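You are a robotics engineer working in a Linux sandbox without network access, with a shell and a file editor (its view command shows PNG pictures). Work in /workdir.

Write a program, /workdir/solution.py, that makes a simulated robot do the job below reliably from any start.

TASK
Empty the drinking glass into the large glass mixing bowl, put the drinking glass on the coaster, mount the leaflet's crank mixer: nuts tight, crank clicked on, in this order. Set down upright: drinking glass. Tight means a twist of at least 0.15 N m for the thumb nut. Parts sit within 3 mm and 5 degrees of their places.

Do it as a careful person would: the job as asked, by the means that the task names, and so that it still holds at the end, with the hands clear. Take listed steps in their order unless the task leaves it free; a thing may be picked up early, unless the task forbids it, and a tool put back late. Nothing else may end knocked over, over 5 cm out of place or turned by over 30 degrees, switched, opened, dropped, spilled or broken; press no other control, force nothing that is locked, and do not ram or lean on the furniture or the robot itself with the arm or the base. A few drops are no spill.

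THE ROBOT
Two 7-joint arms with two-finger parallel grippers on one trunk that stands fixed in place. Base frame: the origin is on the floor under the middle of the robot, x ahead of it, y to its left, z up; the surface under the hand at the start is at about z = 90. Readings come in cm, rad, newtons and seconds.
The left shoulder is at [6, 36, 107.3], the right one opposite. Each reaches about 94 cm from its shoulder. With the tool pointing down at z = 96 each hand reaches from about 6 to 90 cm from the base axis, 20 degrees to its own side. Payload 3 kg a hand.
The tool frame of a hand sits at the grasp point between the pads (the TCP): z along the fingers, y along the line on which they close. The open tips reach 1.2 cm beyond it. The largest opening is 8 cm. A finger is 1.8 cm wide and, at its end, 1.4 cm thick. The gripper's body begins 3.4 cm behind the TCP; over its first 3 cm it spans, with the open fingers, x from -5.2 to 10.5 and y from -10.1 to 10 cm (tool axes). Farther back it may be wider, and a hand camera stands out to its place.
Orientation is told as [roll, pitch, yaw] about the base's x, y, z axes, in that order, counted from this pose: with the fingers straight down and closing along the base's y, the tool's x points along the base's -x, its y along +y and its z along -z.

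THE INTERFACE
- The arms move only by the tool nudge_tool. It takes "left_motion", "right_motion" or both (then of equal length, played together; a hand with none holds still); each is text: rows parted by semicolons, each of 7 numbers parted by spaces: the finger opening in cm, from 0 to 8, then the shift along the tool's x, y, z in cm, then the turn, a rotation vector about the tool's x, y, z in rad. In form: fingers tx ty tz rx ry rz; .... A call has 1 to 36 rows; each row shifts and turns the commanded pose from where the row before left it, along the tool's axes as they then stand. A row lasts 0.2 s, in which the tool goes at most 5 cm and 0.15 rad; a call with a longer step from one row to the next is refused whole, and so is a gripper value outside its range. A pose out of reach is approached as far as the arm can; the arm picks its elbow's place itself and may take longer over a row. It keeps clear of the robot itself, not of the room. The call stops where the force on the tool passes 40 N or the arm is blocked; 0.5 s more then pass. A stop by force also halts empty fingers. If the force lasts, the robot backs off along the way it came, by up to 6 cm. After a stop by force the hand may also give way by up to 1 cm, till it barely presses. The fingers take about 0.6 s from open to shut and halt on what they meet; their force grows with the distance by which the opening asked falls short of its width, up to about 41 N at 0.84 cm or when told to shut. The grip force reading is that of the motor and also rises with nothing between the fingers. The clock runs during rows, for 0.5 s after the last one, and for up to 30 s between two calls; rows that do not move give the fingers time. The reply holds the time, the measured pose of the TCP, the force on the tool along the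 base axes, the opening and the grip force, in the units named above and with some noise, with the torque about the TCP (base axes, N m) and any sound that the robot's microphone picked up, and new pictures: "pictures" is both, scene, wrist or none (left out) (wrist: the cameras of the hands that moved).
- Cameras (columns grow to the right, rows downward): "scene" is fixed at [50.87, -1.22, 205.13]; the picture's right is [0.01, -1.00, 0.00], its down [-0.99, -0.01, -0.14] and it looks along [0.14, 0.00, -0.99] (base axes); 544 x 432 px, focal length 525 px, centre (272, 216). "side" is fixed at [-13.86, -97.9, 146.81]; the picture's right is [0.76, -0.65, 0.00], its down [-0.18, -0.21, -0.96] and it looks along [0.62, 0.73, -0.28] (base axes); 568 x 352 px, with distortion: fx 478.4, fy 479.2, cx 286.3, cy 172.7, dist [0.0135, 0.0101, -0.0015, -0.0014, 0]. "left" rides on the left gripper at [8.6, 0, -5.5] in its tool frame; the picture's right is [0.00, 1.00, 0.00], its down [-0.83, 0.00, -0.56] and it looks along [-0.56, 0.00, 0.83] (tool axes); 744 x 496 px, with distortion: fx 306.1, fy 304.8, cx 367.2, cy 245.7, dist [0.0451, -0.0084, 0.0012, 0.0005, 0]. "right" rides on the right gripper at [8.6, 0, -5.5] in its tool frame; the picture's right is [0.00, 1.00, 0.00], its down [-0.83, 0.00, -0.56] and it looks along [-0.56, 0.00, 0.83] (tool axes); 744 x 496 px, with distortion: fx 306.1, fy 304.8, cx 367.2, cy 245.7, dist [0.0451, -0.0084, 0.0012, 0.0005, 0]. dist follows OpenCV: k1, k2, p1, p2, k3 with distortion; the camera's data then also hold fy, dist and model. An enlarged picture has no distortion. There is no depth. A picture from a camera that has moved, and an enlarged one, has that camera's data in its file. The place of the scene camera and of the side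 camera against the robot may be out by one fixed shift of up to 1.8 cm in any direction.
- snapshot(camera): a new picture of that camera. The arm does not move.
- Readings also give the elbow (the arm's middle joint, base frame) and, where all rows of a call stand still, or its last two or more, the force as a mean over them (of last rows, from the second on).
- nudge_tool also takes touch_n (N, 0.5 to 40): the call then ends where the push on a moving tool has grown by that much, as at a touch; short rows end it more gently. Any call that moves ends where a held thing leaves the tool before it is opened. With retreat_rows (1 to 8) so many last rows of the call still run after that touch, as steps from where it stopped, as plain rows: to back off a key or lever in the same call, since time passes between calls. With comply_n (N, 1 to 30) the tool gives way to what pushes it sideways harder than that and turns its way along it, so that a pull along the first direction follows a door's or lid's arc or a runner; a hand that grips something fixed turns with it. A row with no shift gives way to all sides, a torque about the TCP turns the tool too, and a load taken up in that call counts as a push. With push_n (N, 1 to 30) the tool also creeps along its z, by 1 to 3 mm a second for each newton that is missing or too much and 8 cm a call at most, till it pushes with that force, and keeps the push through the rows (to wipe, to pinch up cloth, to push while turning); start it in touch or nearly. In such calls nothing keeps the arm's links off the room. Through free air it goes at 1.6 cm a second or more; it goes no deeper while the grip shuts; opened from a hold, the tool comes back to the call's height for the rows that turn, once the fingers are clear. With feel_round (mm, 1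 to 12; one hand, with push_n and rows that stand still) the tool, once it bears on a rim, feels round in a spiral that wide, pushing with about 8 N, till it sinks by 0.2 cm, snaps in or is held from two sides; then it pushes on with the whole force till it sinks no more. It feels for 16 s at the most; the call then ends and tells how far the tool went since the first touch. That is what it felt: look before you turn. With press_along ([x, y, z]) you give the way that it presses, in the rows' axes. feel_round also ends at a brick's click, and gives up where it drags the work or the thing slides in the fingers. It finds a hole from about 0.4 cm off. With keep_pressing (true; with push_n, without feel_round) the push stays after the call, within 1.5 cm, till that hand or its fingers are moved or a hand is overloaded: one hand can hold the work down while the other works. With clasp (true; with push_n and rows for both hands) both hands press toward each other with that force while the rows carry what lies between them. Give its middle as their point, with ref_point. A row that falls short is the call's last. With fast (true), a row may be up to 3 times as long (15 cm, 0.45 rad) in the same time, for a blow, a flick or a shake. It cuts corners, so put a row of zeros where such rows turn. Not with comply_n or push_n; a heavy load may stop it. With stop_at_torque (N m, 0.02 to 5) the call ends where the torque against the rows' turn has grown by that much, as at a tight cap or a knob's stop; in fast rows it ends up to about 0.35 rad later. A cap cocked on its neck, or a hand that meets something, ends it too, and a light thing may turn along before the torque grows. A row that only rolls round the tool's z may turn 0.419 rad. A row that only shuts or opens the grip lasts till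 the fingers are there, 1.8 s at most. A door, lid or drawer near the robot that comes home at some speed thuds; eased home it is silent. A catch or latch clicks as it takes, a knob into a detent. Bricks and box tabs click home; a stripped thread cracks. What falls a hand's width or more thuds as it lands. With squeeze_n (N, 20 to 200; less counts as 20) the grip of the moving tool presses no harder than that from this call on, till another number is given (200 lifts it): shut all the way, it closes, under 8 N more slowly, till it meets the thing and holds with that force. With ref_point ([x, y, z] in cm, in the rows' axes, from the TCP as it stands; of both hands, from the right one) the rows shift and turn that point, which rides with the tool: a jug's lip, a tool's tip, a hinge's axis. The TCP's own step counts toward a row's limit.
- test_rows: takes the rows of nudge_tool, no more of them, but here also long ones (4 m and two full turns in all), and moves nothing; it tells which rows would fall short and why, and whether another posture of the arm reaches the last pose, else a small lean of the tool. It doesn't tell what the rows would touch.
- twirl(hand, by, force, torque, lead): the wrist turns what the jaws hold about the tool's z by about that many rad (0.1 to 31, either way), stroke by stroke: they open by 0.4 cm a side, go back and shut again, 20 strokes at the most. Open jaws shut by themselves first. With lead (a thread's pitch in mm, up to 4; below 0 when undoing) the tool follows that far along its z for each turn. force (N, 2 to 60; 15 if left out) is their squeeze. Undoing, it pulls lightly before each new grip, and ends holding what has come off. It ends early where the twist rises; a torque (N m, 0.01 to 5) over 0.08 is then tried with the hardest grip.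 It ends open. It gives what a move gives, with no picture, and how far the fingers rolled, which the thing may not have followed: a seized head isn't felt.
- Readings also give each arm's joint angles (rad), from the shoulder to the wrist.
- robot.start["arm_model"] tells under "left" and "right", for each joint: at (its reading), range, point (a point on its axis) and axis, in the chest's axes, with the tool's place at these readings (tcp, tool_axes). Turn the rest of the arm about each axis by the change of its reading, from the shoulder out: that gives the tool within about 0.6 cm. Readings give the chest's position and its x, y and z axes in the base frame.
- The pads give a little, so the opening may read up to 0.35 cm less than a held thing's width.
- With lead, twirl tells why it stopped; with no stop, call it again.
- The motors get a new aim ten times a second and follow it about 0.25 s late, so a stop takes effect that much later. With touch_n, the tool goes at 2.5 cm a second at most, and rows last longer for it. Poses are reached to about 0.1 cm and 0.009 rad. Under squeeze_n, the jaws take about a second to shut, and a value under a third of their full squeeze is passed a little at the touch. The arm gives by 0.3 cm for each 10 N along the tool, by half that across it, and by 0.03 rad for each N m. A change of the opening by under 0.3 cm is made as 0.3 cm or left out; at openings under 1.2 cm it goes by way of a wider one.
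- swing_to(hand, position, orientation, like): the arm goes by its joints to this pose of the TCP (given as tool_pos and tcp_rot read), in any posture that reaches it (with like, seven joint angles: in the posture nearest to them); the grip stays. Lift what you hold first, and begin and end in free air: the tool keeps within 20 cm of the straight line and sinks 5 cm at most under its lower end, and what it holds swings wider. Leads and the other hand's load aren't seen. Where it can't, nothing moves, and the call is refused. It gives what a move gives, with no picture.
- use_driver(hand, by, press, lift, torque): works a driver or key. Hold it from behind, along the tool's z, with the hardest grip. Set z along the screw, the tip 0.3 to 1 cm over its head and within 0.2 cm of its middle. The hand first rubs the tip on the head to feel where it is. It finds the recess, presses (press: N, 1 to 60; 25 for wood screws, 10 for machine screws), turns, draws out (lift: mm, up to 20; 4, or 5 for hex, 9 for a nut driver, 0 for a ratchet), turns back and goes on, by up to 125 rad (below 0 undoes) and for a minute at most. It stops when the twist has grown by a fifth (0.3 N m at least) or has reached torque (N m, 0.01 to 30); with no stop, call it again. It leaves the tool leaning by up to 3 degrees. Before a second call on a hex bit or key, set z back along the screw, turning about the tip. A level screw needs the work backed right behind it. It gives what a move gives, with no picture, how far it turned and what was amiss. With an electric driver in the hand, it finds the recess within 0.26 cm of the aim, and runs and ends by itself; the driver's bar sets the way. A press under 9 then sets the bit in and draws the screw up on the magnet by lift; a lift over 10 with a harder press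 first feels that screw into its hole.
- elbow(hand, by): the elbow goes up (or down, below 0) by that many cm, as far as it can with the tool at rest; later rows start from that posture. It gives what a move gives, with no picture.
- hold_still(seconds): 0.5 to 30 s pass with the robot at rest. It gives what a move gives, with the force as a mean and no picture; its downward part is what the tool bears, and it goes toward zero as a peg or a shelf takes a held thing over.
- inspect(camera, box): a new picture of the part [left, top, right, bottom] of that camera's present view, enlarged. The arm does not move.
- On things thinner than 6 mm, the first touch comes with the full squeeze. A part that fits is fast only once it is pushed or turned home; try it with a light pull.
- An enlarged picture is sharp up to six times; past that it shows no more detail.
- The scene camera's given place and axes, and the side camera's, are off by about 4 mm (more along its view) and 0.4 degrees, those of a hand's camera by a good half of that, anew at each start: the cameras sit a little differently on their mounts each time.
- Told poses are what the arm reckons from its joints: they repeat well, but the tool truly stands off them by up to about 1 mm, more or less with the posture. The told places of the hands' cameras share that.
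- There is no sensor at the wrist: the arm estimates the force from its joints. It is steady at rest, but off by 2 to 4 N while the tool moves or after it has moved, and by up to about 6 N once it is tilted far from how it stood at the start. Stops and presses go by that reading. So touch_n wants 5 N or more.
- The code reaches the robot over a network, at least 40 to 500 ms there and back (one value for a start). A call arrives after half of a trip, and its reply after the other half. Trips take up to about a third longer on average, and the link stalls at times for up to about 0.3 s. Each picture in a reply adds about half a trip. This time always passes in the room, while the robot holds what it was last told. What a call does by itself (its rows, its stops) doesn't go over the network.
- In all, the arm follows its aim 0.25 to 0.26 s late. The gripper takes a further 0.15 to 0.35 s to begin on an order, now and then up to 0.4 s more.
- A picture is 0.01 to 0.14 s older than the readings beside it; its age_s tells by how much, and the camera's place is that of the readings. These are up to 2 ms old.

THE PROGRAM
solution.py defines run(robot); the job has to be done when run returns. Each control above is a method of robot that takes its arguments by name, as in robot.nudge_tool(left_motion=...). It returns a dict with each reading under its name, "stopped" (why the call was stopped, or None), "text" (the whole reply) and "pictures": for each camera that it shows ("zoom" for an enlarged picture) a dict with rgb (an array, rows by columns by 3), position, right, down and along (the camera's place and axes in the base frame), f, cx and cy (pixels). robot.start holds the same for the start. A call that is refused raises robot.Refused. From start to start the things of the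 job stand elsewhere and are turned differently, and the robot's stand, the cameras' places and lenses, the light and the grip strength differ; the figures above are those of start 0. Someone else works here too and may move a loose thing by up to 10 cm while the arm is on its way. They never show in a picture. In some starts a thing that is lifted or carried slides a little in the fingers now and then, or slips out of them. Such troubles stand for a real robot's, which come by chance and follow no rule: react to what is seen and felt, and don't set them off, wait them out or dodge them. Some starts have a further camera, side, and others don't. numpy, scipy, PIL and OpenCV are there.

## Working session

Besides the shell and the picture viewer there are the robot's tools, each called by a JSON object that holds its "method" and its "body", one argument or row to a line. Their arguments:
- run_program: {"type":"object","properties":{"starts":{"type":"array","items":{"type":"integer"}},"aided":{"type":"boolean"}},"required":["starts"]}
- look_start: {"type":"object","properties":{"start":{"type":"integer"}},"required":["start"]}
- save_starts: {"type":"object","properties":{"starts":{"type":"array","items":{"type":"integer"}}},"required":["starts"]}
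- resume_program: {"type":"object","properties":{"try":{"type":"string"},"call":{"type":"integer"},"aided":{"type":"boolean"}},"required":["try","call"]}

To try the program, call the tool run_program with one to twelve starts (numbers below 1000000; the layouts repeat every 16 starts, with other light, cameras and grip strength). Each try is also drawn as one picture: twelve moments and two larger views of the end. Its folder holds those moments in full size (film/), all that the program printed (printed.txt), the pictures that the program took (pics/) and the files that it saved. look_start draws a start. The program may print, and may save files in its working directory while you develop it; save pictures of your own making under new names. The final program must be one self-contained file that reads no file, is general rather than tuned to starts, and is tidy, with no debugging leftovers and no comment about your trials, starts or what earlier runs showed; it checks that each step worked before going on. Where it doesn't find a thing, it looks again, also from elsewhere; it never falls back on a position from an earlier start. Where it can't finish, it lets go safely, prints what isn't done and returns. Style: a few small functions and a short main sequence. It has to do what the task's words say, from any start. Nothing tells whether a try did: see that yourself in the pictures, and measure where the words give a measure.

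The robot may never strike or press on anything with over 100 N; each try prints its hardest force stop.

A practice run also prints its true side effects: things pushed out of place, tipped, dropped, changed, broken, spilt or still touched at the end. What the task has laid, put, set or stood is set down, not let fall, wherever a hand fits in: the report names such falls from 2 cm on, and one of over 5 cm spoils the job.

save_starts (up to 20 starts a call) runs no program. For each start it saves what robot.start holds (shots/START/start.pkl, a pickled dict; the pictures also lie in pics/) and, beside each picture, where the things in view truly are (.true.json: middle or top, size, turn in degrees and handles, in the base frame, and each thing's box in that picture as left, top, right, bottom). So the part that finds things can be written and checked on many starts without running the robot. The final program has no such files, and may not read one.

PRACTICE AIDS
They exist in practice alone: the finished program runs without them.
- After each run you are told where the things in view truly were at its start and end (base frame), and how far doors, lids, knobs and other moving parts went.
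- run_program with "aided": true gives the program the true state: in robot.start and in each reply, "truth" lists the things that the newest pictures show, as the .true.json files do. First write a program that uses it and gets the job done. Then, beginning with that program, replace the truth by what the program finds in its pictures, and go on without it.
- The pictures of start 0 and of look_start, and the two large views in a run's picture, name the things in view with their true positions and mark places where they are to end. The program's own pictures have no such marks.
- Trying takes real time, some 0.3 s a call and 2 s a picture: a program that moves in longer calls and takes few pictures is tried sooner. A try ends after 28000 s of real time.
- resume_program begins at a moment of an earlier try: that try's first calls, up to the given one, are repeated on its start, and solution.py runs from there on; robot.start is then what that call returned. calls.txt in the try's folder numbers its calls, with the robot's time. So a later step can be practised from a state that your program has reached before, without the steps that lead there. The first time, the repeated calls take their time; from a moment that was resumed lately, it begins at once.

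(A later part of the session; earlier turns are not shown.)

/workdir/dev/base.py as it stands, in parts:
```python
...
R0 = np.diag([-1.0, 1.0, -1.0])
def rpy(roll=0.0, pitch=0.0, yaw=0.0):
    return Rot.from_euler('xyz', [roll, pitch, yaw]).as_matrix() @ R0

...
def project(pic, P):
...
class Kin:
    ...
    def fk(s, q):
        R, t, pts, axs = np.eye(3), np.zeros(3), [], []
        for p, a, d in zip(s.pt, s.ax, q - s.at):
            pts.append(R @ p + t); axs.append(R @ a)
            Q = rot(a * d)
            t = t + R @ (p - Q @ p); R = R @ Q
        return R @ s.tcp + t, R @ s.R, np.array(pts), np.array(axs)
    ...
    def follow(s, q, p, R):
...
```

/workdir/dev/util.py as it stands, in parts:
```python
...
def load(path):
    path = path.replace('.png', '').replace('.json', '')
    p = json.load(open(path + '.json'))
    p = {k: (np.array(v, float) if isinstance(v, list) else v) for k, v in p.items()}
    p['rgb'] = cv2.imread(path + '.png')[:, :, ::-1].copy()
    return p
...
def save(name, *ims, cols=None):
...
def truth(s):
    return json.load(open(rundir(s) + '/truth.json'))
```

View /workdir/pics/a.png

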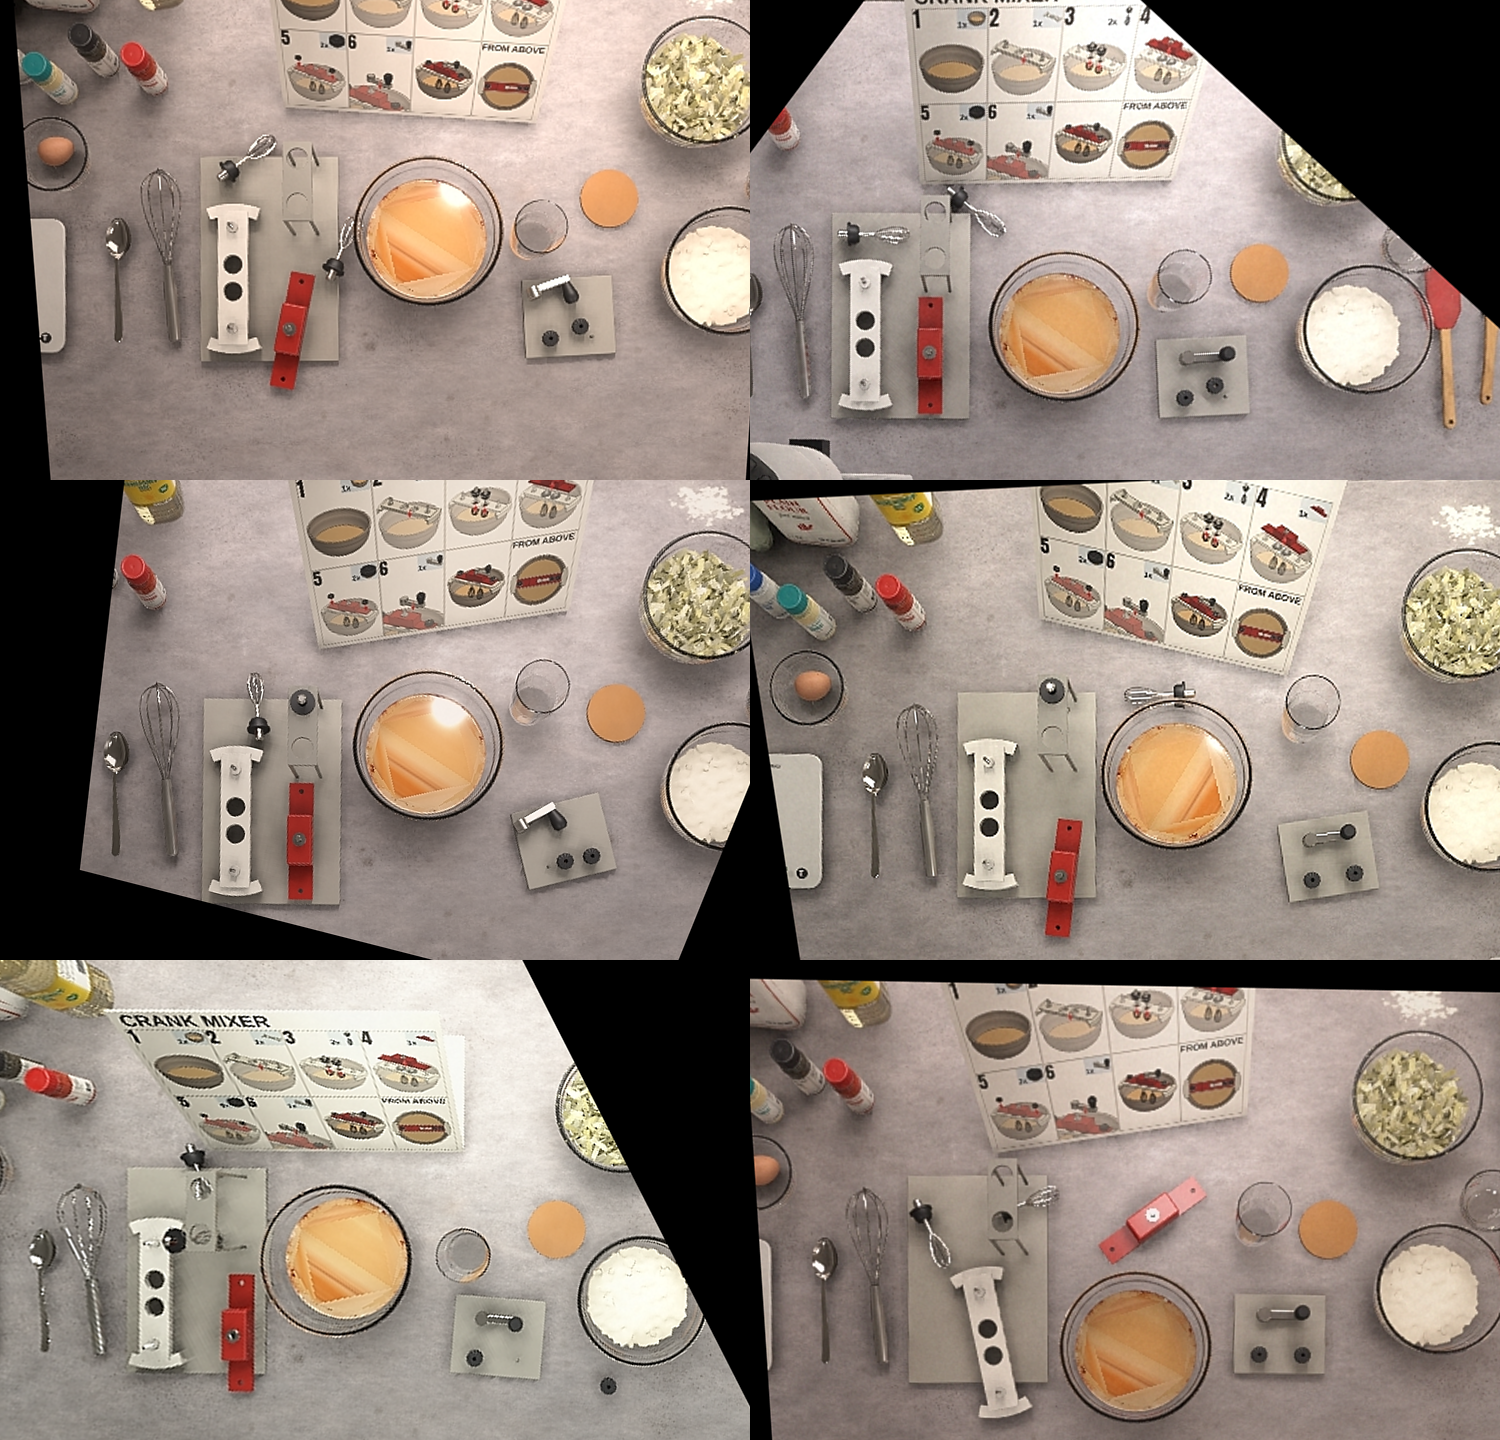

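```bash
cd /workdir/dev; cat >> util.py <<'E'
def circ(c, r, n=72, R=np.eye(3)):
    a = np.linspace(0, 2 * np.pi, n)
    return np.array(c, float) + np.stack([r * np.cos(a), r * np.sin(a), 0 * a], -1) @ R.T
def draw(im, pic, P, col=(0, 255, 0), k=1):
    uv = ((project(pic, P) * k - 0.5) * 16).astype(np.int32)
    cv2.polylines(im, [uv], False, col, 1, cv2.LINE_AA, 4)
E
python3 - <<'E'
from util import *
d='../runs/003_start12/pics/'
p=load(d+'030_zoom');k=2
im=cv2.resize(p['rgb'],None,fx=k,fy=k,interpolation=cv2.INTER_CUBIC)
im=np.clip((im.astype(float)-120)*1.9,0,255).astype(np.uint8)
for z in (0.3,3,5.5,8,10.7): draw(im,p,circ([69.5-.02,-13.2-.08,90+z],3.1+z*1/10.7),k=k)
a=im[::-1,::-1][:,300:1150]
p=load(d+'036_zoom');k=1
im=p['rgb'].copy()
for z,r in ((0,5),(1.5,7),(3,8.5),(5,9.8),(7.5,10.8),(10.1,11.4)): draw(im,p,circ([65,5,90+z],r),k=k)
save('a',a,im[::-1,::-1]); print('ok')
E
```

```text
Traceback (most recent call last):
  File "<stdin>", line 8, in <module>
  File "/workdir/dev/util.py", line 6, in load
    p = json.load(open(path + '.json'))
                  ~~~~^^^^^^^^^^^^^^^^
FileNotFoundError: [Errno 2] No such file or directory: '../runs/003_start12/pics/036_zoom.json'
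```

```bash
cd /workdir/dev; python3 - <<'E'
from util import *
d='../runs/003_start12/pics/'
p=load(d+'030_zoom');k=2
im=cv2.resize(p['rgb'],None,fx=k,fy=k,interpolation=cv2.INTER_CUBIC)
im=np.clip((im.astype(float)-120)*1.9,0,255).astype(np.uint8)
for z in (0.3,3,5.5,8,10.7): draw(im,p,circ([69.5-.02,-13.2-.08,90+z],3.1+z*1/10.7),k=k)
a=im[::-1,::-1][:,300:1150]
p=load(d+'035_zoom');k=1
im=p['rgb'].copy()
for z,r in ((0,5),(1.5,7),(3,8.5),(5,9.8),(7.5,10.8),(10.1,11.4)): draw(im,p,circ([65,5,90+z],r),k=k)
save('a',a,im[::-1,::-1]); print('ok')
E
```

```text
ok
```

View /workdir/pics/a.png

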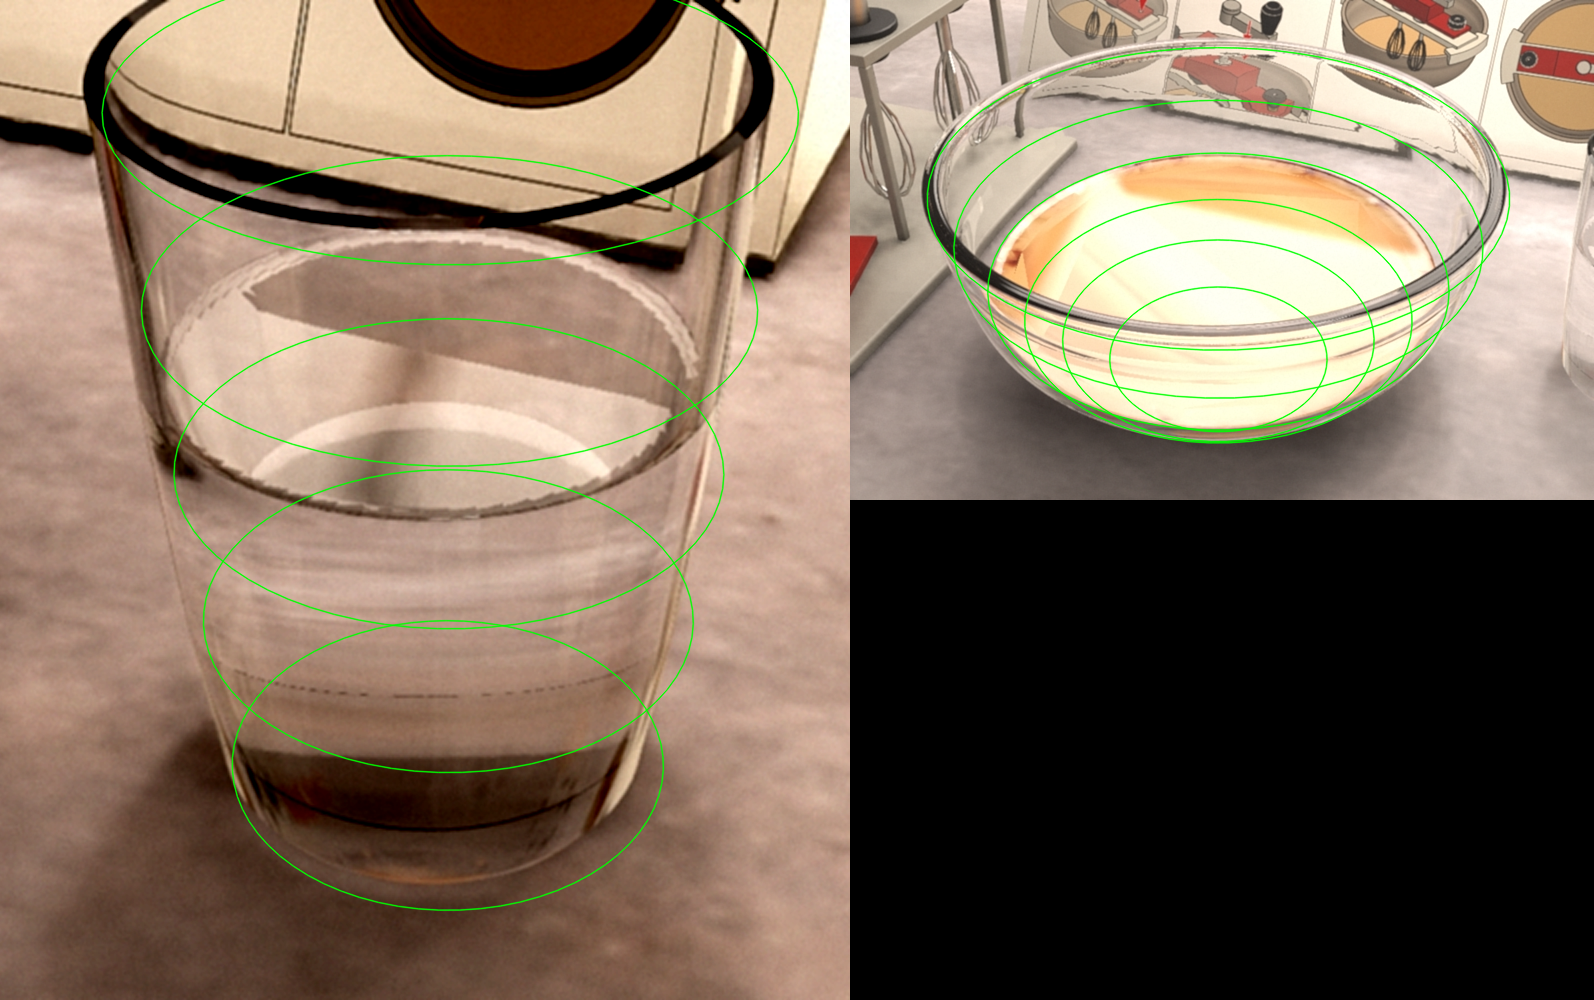

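```bash
cd /workdir/dev; python3 - <<'E'
from util import *
D=np.radians
s=pickle.load(open('../shots/12/start.pkl','rb'))
K=Kin(s,'right')
# pour kinematics for several headings and bowls
for bowl in ([65,5],[75,5],[70,15],[50,0],[75,-5]):
  for hd in range(-120,241,30):
    lean=D(15)
    g=np.array([bowl[0]+3,bowl[1]-18,98.]);h0=D(35)
    q,ok=K.follow(K.at,g+[0,0,15],rpy(0,-lean,h0))
    out=[];low=[]
    for a in np.linspace(h0,D(hd),6):
        q,ok=K.follow(q,np.array([58,-15,114.]),rpy(0,-lean,a))
    if not ok: continue
    h=np.array([np.cos(D(hd)),np.sin(D(hd)),0])
    mm=9
    for t in range(20,116,10):
        R=rpy(0,-lean+D(t),D(hd)); G=rpy(0,D(t),D(hd))@R0
        lip=np.array([*bowl,105.])-2*h
        p=lip-G@[4.1,0,2.6]
        q,ok=K.follow(q,p,R)
        if not ok: break
        mm=min(mm,np.min(np.minimum(q-K.lim[:,0],K.lim[:,1]-q)))
    if ok:
        P,Q,pts,_=K.fk(q); print(bowl,hd,q.round(2),'wrist',pts[5].round(0),'elbow',pts[3].round(0),round(mm,2))
E
```

```text
[65, 5] -60 [-0.32  1.08  1.08  1.38  0.8   1.3   1.21] wrist [ 67. -15. 111.] elbow [ 36. -38. 119.] 0.23
[65, 5] 120 [ 1.06  0.91 -0.31  1.13 -1.29  1.81 -1.15] wrist [ 49.  16. 112.] elbow [ 23. -11. 120.] 0.58
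[65, 5] 150 [ 1.14  0.59 -0.39  1.65 -1.61  1.31 -0.89] wrist [ 46.   8. 113.] elbow [ 19. -16. 129.] 0.63
[65, 5] 180 [ 1.27  0.47 -0.64  1.85 -2.14  0.86 -0.51] wrist [ 47.   1. 116.] elbow [ 17. -18. 132.] 0.47
[50, 0] -60 [-0.07  0.34  0.46  2.04  1.42  1.64  0.81] wrist [ 54. -19. 114.] elbow [ 24. -34. 135.] 0.25
[50, 0] -30 [0.03 0.61 0.42 1.63 1.05 2.02 0.93] wrist [ 62. -15. 113.] elbow [ 30. -32. 129.] 0.81
[50, 0] 0 [0.22 0.93 0.38 1.1  0.83 2.5  1.02] wrist [ 68.  -7. 113.] elbow [ 35. -27. 120.] 0.55
[50, 0] 90 [ 0.87  0.77  0.15  1.29 -1.13  2.5  -0.86] wrist [ 43.  18. 114.] elbow [ 23. -14. 124.] 0.63
[50, 0] 120 [ 0.89  0.47  0.17  1.79 -1.35  2.06 -0.83] wrist [ 35.  12. 114.] elbow [ 19. -18. 132.] 0.98
[50, 0] 150 [ 0.82  0.22  0.19  2.17 -1.68  1.64 -0.76] wrist [ 31.   4. 114.] elbow [ 15. -24. 136.] 0.87
[50, 0] 180 [ 0.72  0.02  0.16  2.4  -2.18  1.21 -0.58] wrist [ 32.  -5. 115.] elbow [ 12. -29. 139.] 0.64
[75, -5] -60 [-0.17  1.29  0.95  0.74  0.72  1.68  1.4 ] wrist [ 76. -25. 109.] elbow [ 38. -35. 111.] 0.19
[75, -5] 120 [ 0.98  0.96 -0.54  1.13 -1.21  1.54 -1.16] wrist [ 59.   6. 111.] elbow [ 26. -14. 120.] 0.43
```

```bash
cd /workdir; ls; ls dev; cat dev/base.py; cat dev/util.py; cat dev/t1.py
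```

```text
dev
pics
runs
shots
solution.py
start0
base.py
mont.py
t1.py
util.py
import numpy as np, cv2, pickle
from scipy.spatial.transform import Rotation as Rot

R0 = np.diag([-1.0, 1.0, -1.0])

def rpy(roll=0.0, pitch=0.0, yaw=0.0):
    return Rot.from_euler('xyz', [roll, pitch, yaw]).as_matrix() @ R0

class Arm:
    def __init__(s, robot, side):
        s.robot, s.side = robot, side
        s.take(robot.start)
        s.p, s.R = s.mp.copy(), s.mR.copy()
        s.grip = 8.0
    def take(s, r):
        k = s.side + '_'
        s.mp = np.array(r[k + 'tool_pos'], float)
        s.mR = rpy(*r[k + 'tcp_rot'])
        s.f = np.array(r[k + 'ft_force']); s.m = np.array(r[k + 'moment'])
        s.opening = r[k + 'opening']; s.q = np.array(r[k + 'joint angles'])
        s.r = r
    def rows(s, way, step=4.0, turn=0.13):
        out = []
        p, R = s.p, s.R
        for P, Q, g in way:
            rv = Rot.from_matrix(R.T @ Q).as_rotvec()
            n = max(1, int(np.ceil(max(np.linalg.norm(P - p) / step, np.linalg.norm(rv) / turn))))
            d = (P - p) / n
            for i in range(n):
                out.append([g, *(R.T @ d), *(rv / n)])
                R = R @ Rot.from_rotvec(rv / n).as_matrix()
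            p = P
        return out
    def send(s, rows, **kw):
        kw.setdefault('pictures', 'none')
        t = '; '.join(' '.join('%.4f' % v for v in r) for r in rows)
        r = s.robot.nudge_tool(**{s.side + '_motion': t}, **kw)
        s.take(r)
        return r
    def go(s, p=None, R=None, grip=None, step=4.0, turn=0.13, **kw):
        p = s.p if p is None else np.array(p, float)
        R = s.R if R is None else R
        if grip is not None: s.grip = grip
        rows = s.rows([(p, R, s.grip)], step, turn)
        for i in range(0, len(rows), 36):
            r = s.send(rows[i:i + 36], **kw)
            if r['stopped']:
                s.p, s.R = s.mp.copy(), s.mR.copy()
                return r
        s.p, s.R = p, R
        if np.linalg.norm(s.mp - p) > 0.5: s.p, s.R = s.mp.copy(), s.mR.copy()
        return r
    def show(s, tag=''):
        print(tag, s.side, 'p', s.mp.round(2), 'cmd', s.p.round(2), 'rot', s.r[s.side + '_tcp_rot'], 'F', s.f, 'M', s.m, 'open', s.opening, s.r[s.side + '_finger_force'], 'q', s.q.round(2), s.r['stopped'], 't', s.r['clock'])

CAM_P = np.array([8.6, 0, -5.5])
def cam_pose(target, dist, az, el):
    """tool pose so that the hand camera looks at target from dist, heading az, looking down by el"""
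    pitch = el - np.arctan2(0.826, 0.5637)
    R = rpy(0, pitch, az)
    a = np.array([np.cos(el) * np.cos(az), np.cos(el) * np.sin(az), -np.sin(el)])
    c = np.array(target, float) - dist * a
    return c - R @ CAM_P, R

def project(pic, P):
    d = np.asarray(P, float) - pic['position']
    x, y, z = d @ pic['right'], d @ pic['down'], d @ pic['along']
    x, y = x / z, y / z
    if 'dist' in pic:
        k1, k2, p1, p2, k3 = pic['dist']
        r2 = x * x + y * y
        s = 1 + k1 * r2 + k2 * r2 * r2 + k3 * r2 ** 3
        x, y = x * s + 2 * p1 * x * y + p2 * (r2 + 2 * x * x), y * s + p1 * (r2 + 2 * y * y) + 2 * p2 * x * y
    return np.stack([pic['cx'] + pic['f'] * x, pic['cy'] + pic.get('fy', pic['f']) * y], -1)

def hand_cam(robot, arm):
    s = robot.start
    pic = s['pictures'][arm.side]
    R = rpy(*s[arm.side + '_tcp_rot']); p = np.array(s[arm.side + '_tool_pos'])
    out = {k: v for k, v in pic.items() if k != 'rgb'}
    out['position'] = arm.mp + arm.mR @ R.T @ (pic['position'] - p)
    for k in ('right', 'down', 'along'):
        out[k] = arm.mR @ R.T @ pic[k]
    return out

def zoom(robot, arm, P, half):
    c = hand_cam(robot, arm)
    u, v = project(c, P)
    w = half * c['f'] / ((np.array(P) - c['position']) @ c['along'])
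    w = max(w, 62)
    box = [u - w, v - w / 1.5, u + w, v + w / 1.5]
    box = [int(max(0, box[0])), int(max(0, box[1])), int(min(744, box[2])), int(min(496, box[3]))]
    return robot.inspect(camera=arm.side, box=box)['pictures']['zoom']

def rot(v):
    return cv2.Rodrigues(np.array(v, float))[0]
def rotvec(R):
    return Rot.from_matrix(R).as_rotvec()

class Kin:
    def __init__(s, start, side):
        m = start['arm_model'][side]
        s.at, s.lim = np.array(m['at']), np.array(m['range']); s.lim[3, 0] = 0.55
        s.pt = np.array(m['point']) + start['chest position']
        s.ax = np.array(m['axis']); s.ax /= np.linalg.norm(s.ax, axis=1)[:, None]
        s.tcp = np.array(m['tcp']) + start['chest position']
        s.R = np.array(m['tool_axes']).T
    def fk(s, q):
        R, t, pts, axs = np.eye(3), np.zeros(3), [], []
        for p, a, d in zip(s.pt, s.ax, q - s.at):
            pts.append(R @ p + t); axs.append(R @ a)
            Q = rot(a * d)
            t = t + R @ (p - Q @ p); R = R @ Q
        return R @ s.tcp + t, R @ s.R, np.array(pts), np.array(axs)
    def ik(s, p, R, q, its=30):
        q = q.copy()
        for _ in range(its):
            P, Q, pts, axs = s.fk(q)
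            e = np.r_[(p - P) / 30, cv2.Rodrigues(R @ Q.T)[0].ravel()]
            n = np.linalg.norm(e)
            if n < 2e-3: return q, True
            J = np.vstack([np.cross(axs, P - pts).T / 30, axs.T])
            room = np.minimum(q - s.lim[:, 0], s.lim[:, 1] - q)
            w = np.clip(room / 0.5, 0.05, 1)
            dq = w * (J.T @ np.linalg.solve((J * w) @ J.T + 1e-3 * np.eye(6), e * min(1, 0.4 / n)))
            q = np.clip(q + dq, s.lim[:, 0] + 0.05, s.lim[:, 1] - 0.05)
        return q, False
    def follow(s, q, p, R):
        P, Q = s.fk(q)[:2]
        rv = rotvec(R @ Q.T)
        n = int(max(np.linalg.norm(p - P) / 10, np.linalg.norm(rv) / 0.35)) + 1
        for i in range(1, n + 1):
            q, ok = s.ik(P + (p - P) * i / n, rot(rv * i / n) @ Q, q)
            if not ok: break
        return q, ok
import json, numpy as np, cv2, glob
from base import *
np.set_printoptions(precision=3, suppress=True, linewidth=200)
def load(path):
    path = path.replace('.png', '').replace('.json', '')
    p = json.load(open(path + '.json'))
    p = {k: (np.array(v, float) if isinstance(v, list) else v) for k, v in p.items()}
    p['rgb'] = cv2.imread(path + '.png')[:, :, ::-1].copy()
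    return p
def rect(pic, o, ex, ey, xr, yr, ppc=50, grid=True):
    o, ex, ey = map(lambda a: np.array(a, float), (o, ex, ey))
    xs = np.arange(xr[0], xr[1], 1 / ppc); ys = np.arange(yr[1], yr[0], -1 / ppc)
    P = o + xs[None, :, None] * ex + ys[:, None, None] * ey
    uv = project(pic, P).astype(np.float32) - 0.5
    im = cv2.remap(pic['rgb'], uv[..., 0], uv[..., 1], cv2.INTER_CUBIC)
    if grid:
        ov = im.copy()
        for x in range(int(np.ceil(xr[0])), int(xr[1]) + 1):
            u = int(round((x - xr[0]) * ppc)); cv2.line(ov, (u, 0), (u, len(ys)), (0, 255, 255) if x % 5 == 0 else (0, 120, 255), 1)
        for y in range(int(np.ceil(yr[0])), int(yr[1]) + 1):
            v = int(round((yr[1] - y) * ppc)); cv2.line(ov, (0, v), (len(xs), v), (0, 255, 255) if y % 5 == 0 else (0, 120, 255), 1)
        im = cv2.addWeighted(im, .6, ov, .4, 0)
        for x in range(int(np.ceil(xr[0])), int(xr[1]) + 1):
            cv2.putText(im, str(x), (int((x - xr[0]) * ppc) + 2, 10), 0, .35, (255, 255, 0))
        for y in range(int(np.ceil(yr[0])), int(yr[1]) + 1):
            cv2.putText(im, str(y), (0, int((yr[1] - y) * ppc) - 2), 0, .35, (255, 255, 0))
    return im
def save(name, *ims, cols=None):
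    cols = cols or len(ims)
    ims = [np.dstack([i] * 3) if i.ndim == 2 else i for i in ims]
    rows = [ims[i:i + cols] for i in range(0, len(ims), cols)]
    out = []
    for r in rows:
        h = max(i.shape[0] for i in r)
        out.append(np.hstack([np.pad(i, ((0, h - i.shape[0]), (0, 0), (0, 0))) for i in r]))
    w = max(i.shape[1] for i in out)
    cv2.imwrite('/workdir/pics/' + name + '.png', np.vstack([np.pad(i, ((0, 0), (0, w - i.shape[1]), (0, 0))) for i in out])[:, :, ::-1].astype(np.uint8))
def rundir(s):
    return glob.glob(f'/workdir/runs/00[56]_start{s}')[0]
def truth(s):
    return json.load(open(rundir(s) + '/truth.json'))
def circ(c, r, n=72, R=np.eye(3)):
    a = np.linspace(0, 2 * np.pi, n)
    return np.array(c, float) + np.stack([r * np.cos(a), r * np.sin(a), 0 * a], -1) @ R.T
def draw(im, pic, P, col=(0, 255, 0), k=1):
    uv = ((project(pic, P) * k - 0.5) * 16).astype(np.int32)
    cv2.polylines(im, [uv], False, col, 1, cv2.LINE_AA, 4)
def run(robot):
    import json
    A = {h: Arm(robot, h) for h in ('left', 'right')}
    K = {h: Kin(robot.start, h) for h in A}
    D = np.radians
    T = {}
    def note(r):
        for t in r.get('truth', []):
            T[(t['name'], tuple(t.get('centre', t.get('top'))))] = t
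    note(robot.start)
    sg = {'left': 1, 'right': -1}
    for h in A: A[h].go([35, 45 * sg[h], 130], rpy())
    note(robot.snapshot(camera='scene'))
    def view(h, P, d, el, az0):
        a = A[h]
        for daz in (0, 30, -30, 60, -60, 90, -90, 120, -120):
            p, R = cam_pose(P, d, D(az0 + daz), D(el))
            q, ok = K[h].follow(a.q, p, R)
            if ok and p[2] > 108:
                a.go([*a.p[:2], max(a.p[2], p[2])]); a.go([*p[:2], a.p[2]], R); a.go(p, R)
                return True
        print('no view', P, el)
    for h in A:
        for p, R in [([52, 34 * sg[h], 128], rpy(0, .3, 0)), ([68, 30 * sg[h], 124], rpy(0, .15, 0)), ([68, 8 * sg[h], 122], rpy(0, .0, 0)), ([50, 8 * sg[h], 128], rpy(0, .3, 0))]:
            A[h].go(p, R)
            note(robot.snapshot(camera=h))
        for (n, c), t in sorted(T.items()):
            if (h == 'left' and n in ('beater', 'mixer bridge', 'gearbox')) or (h == 'right' and n in ('crank', 'drinking glass', 'large glass mixing bowl')):
                big = n in ('mixer bridge', 'gearbox', 'large glass mixing bowl')
                for el, az in ((75, -30 * sg[h]), (60, -90 * sg[h]))[:1 if big else 2]:
                    if view(h, c, 32, el, az):
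                        zoom(robot, A[h], c, 20 if big else 13)
        A[h].go([*A[h].p[:2], 122]); A[h].go([35, 45 * sg[h], 130], rpy())
    json.dump(list(T.values()), open('truth.json', 'w'))
```

```bash
cd /workdir; ls runs; ls runs/006_start12; cat runs/006_start12/truth.json | head -c 6000
```

```text
002_start0
003_start12
004_start0
005_start0
005_start1
005_start2
005_start3
005_start5
005_start6
005_start7
005_start8
006_start10
006_start11
006_start12
006_start13
006_start14
006_start15
006_start4
006_start9
calls.txt
film
film.png
pics
printed.txt
solution.py
truth.json
[{"name": "drinking glass", "centre": [69.5, -13.2, 95.4], "size": [8.2, 8.2, 10.8], "yaw": 164.0, "tilt": 0, "foot_top_z": [90.0, 100.8]}, {"name": "large glass mixing bowl", "centre": [65.0, 5.0, 95.2], "size": [22.8, 22.8, 10.3], "yaw": -90.0, "tilt": 0, "foot_top_z": [90.0, 100.3]}, {"name": "coaster", "top": [69.0, -29.1, 90.5], "size": [8.0, 8.0], "yaw": -107.0}, {"name": "mixer bridge", "centre": [59.0, 36.5, 93.3], "size": [24.4, 8.7, 5.0], "yaw": 0.0, "tilt": 0, "foot_top_z": [90.8, 95.8]}, {"name": "beater", "centre": [68.9, 24.8, 97.4], "size": [3.8, 3.8, 11.9], "yaw": -90.0, "tilt": 0, "foot_top_z": [91.4, 103.3]}, {"name": "beater", "centre": [75.7, 24.8, 97.4], "size": [3.8, 3.8, 11.9], "yaw": -90.0, "tilt": 0, "foot_top_z": [91.4, 103.3]}, {"name": "gearbox", "centre": [56.0, 22.7, 93.1], "size": [19.2, 4.1, 4.7], "yaw": -162.0, "tilt": 0, "foot_top_z": [90.8, 95.5]}, {"name": "thumb nut", "centre": [48.7, -16.0, 91.6], "size": [2.7, 2.7, 1.6], "yaw": -90.0, "tilt": 0, "foot_top_z": [90.8, 92.4]}, {"name": "thumb nut", "centre": [47.4, -24.4, 91.6], "size": [2.7, 2.7, 1.6], "yaw": 55.0, "tilt": 0, "foot_top_z": [90.8, 92.4]}, {"name": "crank", "centre": [54.7, -20.6, 92.0], "size":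 [7.9, 2.4, 4.6], "yaw": 174.0, "tilt": 82, "foot_top_z": [90.3, 93.8]}, {"name": "mixer board", "centre": [62.5, 31.0, 95.6], "size": [23.0, 34.0, 11.2], "yaw": -90.0, "tilt": 0, "foot_top_z": [90.0, 101.2]}, {"name": "crank board", "centre": [52.2, -19.5, 90.8], "size": [15.0, 13.0, 1.6], "yaw": -90.0, "tilt": 0, "foot_top_z": [90.0, 91.6]}, {"name": "glass flour bowl", "centre": [59.0, -41.5, 94.5], "size": [19.8, 19.8, 9.0], "yaw": -70.0, "tilt": 0, "foot_top_z": [90.0, 99.0]}, {"name": "balloon whisk", "centre": [62.8, 47.5, 92.2], "size": [28.1, 6.6, 6.3], "yaw": 4.0, "tilt": 5, "foot_top_z": [87.8, 96.7]}, {"name": "tablespoon", "centre": [59.0, 56.0, 90.9], "size": [20.4, 4.2, 1.8], "yaw": -2.0, "tilt": 0, "foot_top_z": [90.0, 91.8], "handles": [[56.2, 56.1, 90.9]]}, {"name": "lid", "centre": [92.0, 50.0, 99.4], "size": [3.9, 3.9, 1.8], "yaw": -78.0, "tilt": 0, "foot_top_z": [98.5, 100.3]}, {"name": "paprika jar", "centre": [92.0, 50.0, 95.0], "size": [4.3, 4.3, 10.0], "yaw": -78.0, "tilt": 0, "foot_top_z": [90.0, 100.0]}, {"name": "mixer leaflet", "centre": [94.9, 5.9, 103.3], "size": [42.0, 19.3, 26.5], "yaw": -92.0, "tilt": 0, "foot_top_z": [90.0, 116.5]}, {"name": "coaster", "centre": [69.0, -29.1, 90.3], "size": [9.6, 9.6, 0.6], "yaw": -107.0, "tilt": 0, "foot_top_z": [90.0, 90.6]}, {"name": "glass potato bowl", "centre": [88.5, -38.0, 94.5], "size": [19.8, 19.8, 9.0], "yaw": -40.0, "tilt": 0, "foot_top_z": [90.0, 99.0]}, {"name": "little glass dish", "centre": [73.8, -51.5, 92.3], "size": [9.9, 9.6, 4.6], "yaw": -90.0, "tilt": 0, "foot_top_z": [90.0, 94.6]}]
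```

View /workdir/runs/006_start12/film.png

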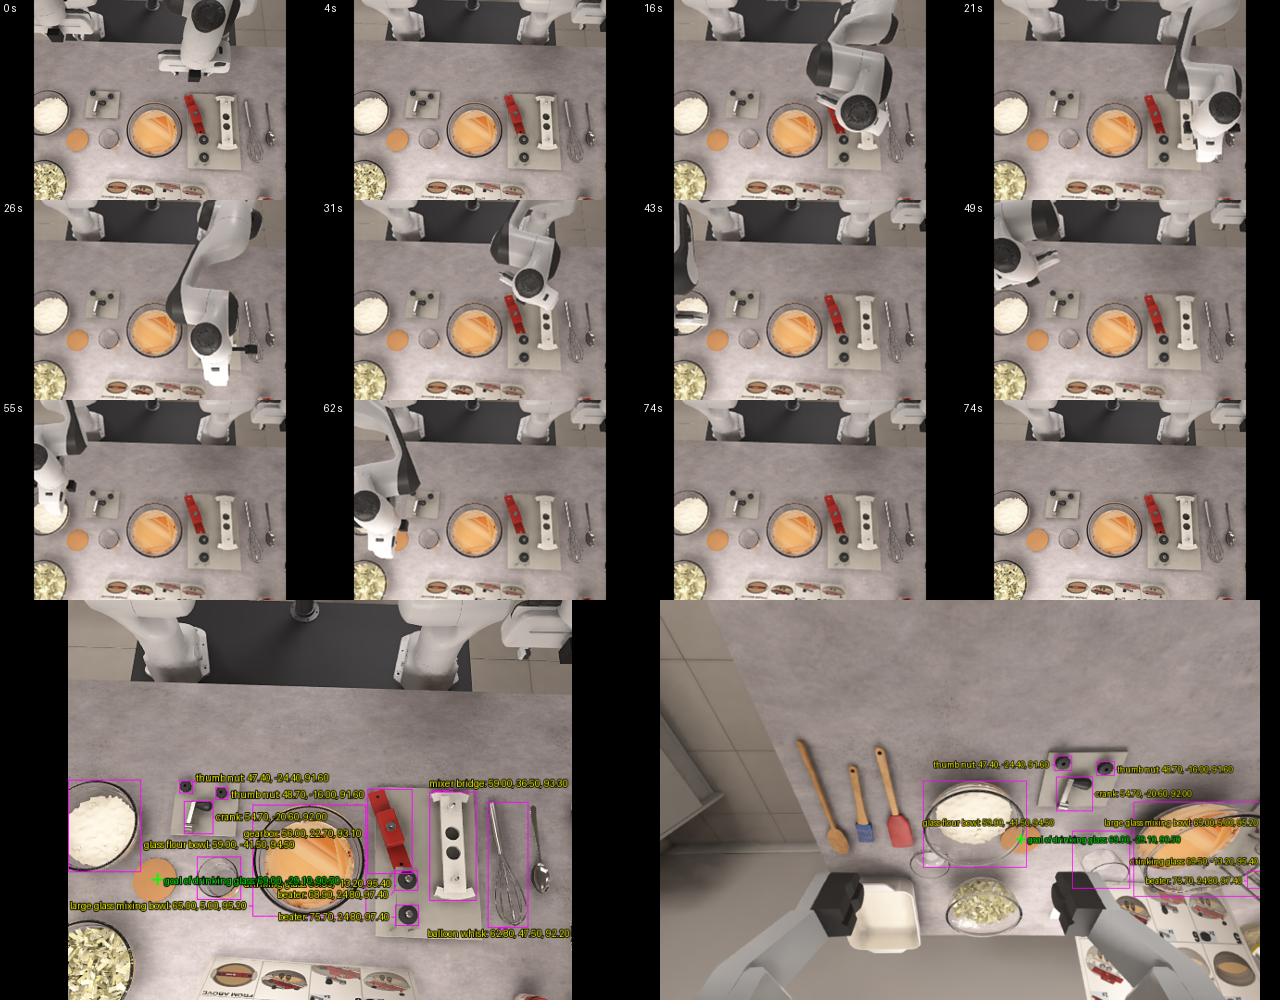

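```bash
cd /workdir; cat > dev/lay.py <<'E'
from util import *
for s in range(16):
    T=truth(s)
    o=[]
    for t in T:
        if t['name'] in('drinking glass','large glass mixing bowl') or (t['name']=='coaster' and 'centre' in t) or t['name'] in ('mixer leaflet','glass potato bowl','glass flour bowl'):
            o.append(f"{t['name'].split()[-2][:5] if 'bowl' in t['name'] else t['name'][-6:]} {t['centre'][0]:.0f},{t['centre'][1]:.0f}")
    print(s,' | '.join(o))
E
cd dev; python3 lay.py
```

```text
0  glass 75,-22 | mixin 75,-5 | flour 69,-52 | oaster 82,-36
1  glass 66,-3 | mixin 59,15 | eaflet 94,17 | oaster 70,-18 | flour 59,-32 | potat 88,-28
2  glass 71,-23 | mixin 70,-5 | flour 64,-52 | oaster 75,-37 | eaflet 97,-2 | potat 94,-48
3  glass 79,-12 | mixin 75,5 | eaflet 105,10 | flour 69,-42 | oaster 85,-28 | potat 98,-38
4  glass 73,-3 | mixin 70,15 | flour 64,-32 | eaflet 99,19 | oaster 72,-20 | potat 94,-28
5  glass 82,-16 | mixin 53,-1 | eaflet 101,2 | flour 64,-46 | oaster 80,-32 | potat 94,-43
6  glass 79,-22 | mixin 70,-5 | flour 64,-52 | oaster 78,-37 | potat 94,-48 | eaflet 101,-7
7  glass 74,-24 | mixin 64,-4 | flour 59,-52 | eaflet 96,-4 | oaster 68,-37 | potat 88,-48
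8  glass 70,-14 | mixin 65,5 | flour 59,-42 | eaflet 94,12 | oaster 71,-27 | potat 88,-38
9  glass 66,-14 | mixin 65,5 | flour 59,-42 | eaflet 92,8 | oaster 70,-28 | potat 88,-38
10  glass 74,-14 | mixin 70,5 | flour 64,-42 | eaflet 101,6 | oaster 80,-28 | potat 94,-38
11  glass 76,-18 | mixin 70,0 | flour 64,-46 | eaflet 99,3 | oaster 75,-32 | potat 94,-43
12  glass 70,-13 | mixin 65,5 | flour 59,-42 | eaflet 95,6 | oaster 69,-29 | potat 88,-38
13  glass 71,-19 | mixin 50,0 | flour 59,-46 | eaflet 96,4 | oaster 70,-32 | potat 88,-43
14  glass 77,-13 | mixin 65,5 | flour 59,-42 | oaster 76,-24 | eaflet 97,6 | potat 88,-38
15  glass 68,-18 | mixin 65,0 | flour 59,-46 | eaflet 92,3 | oaster 70,-33 | potat 88,-43
```

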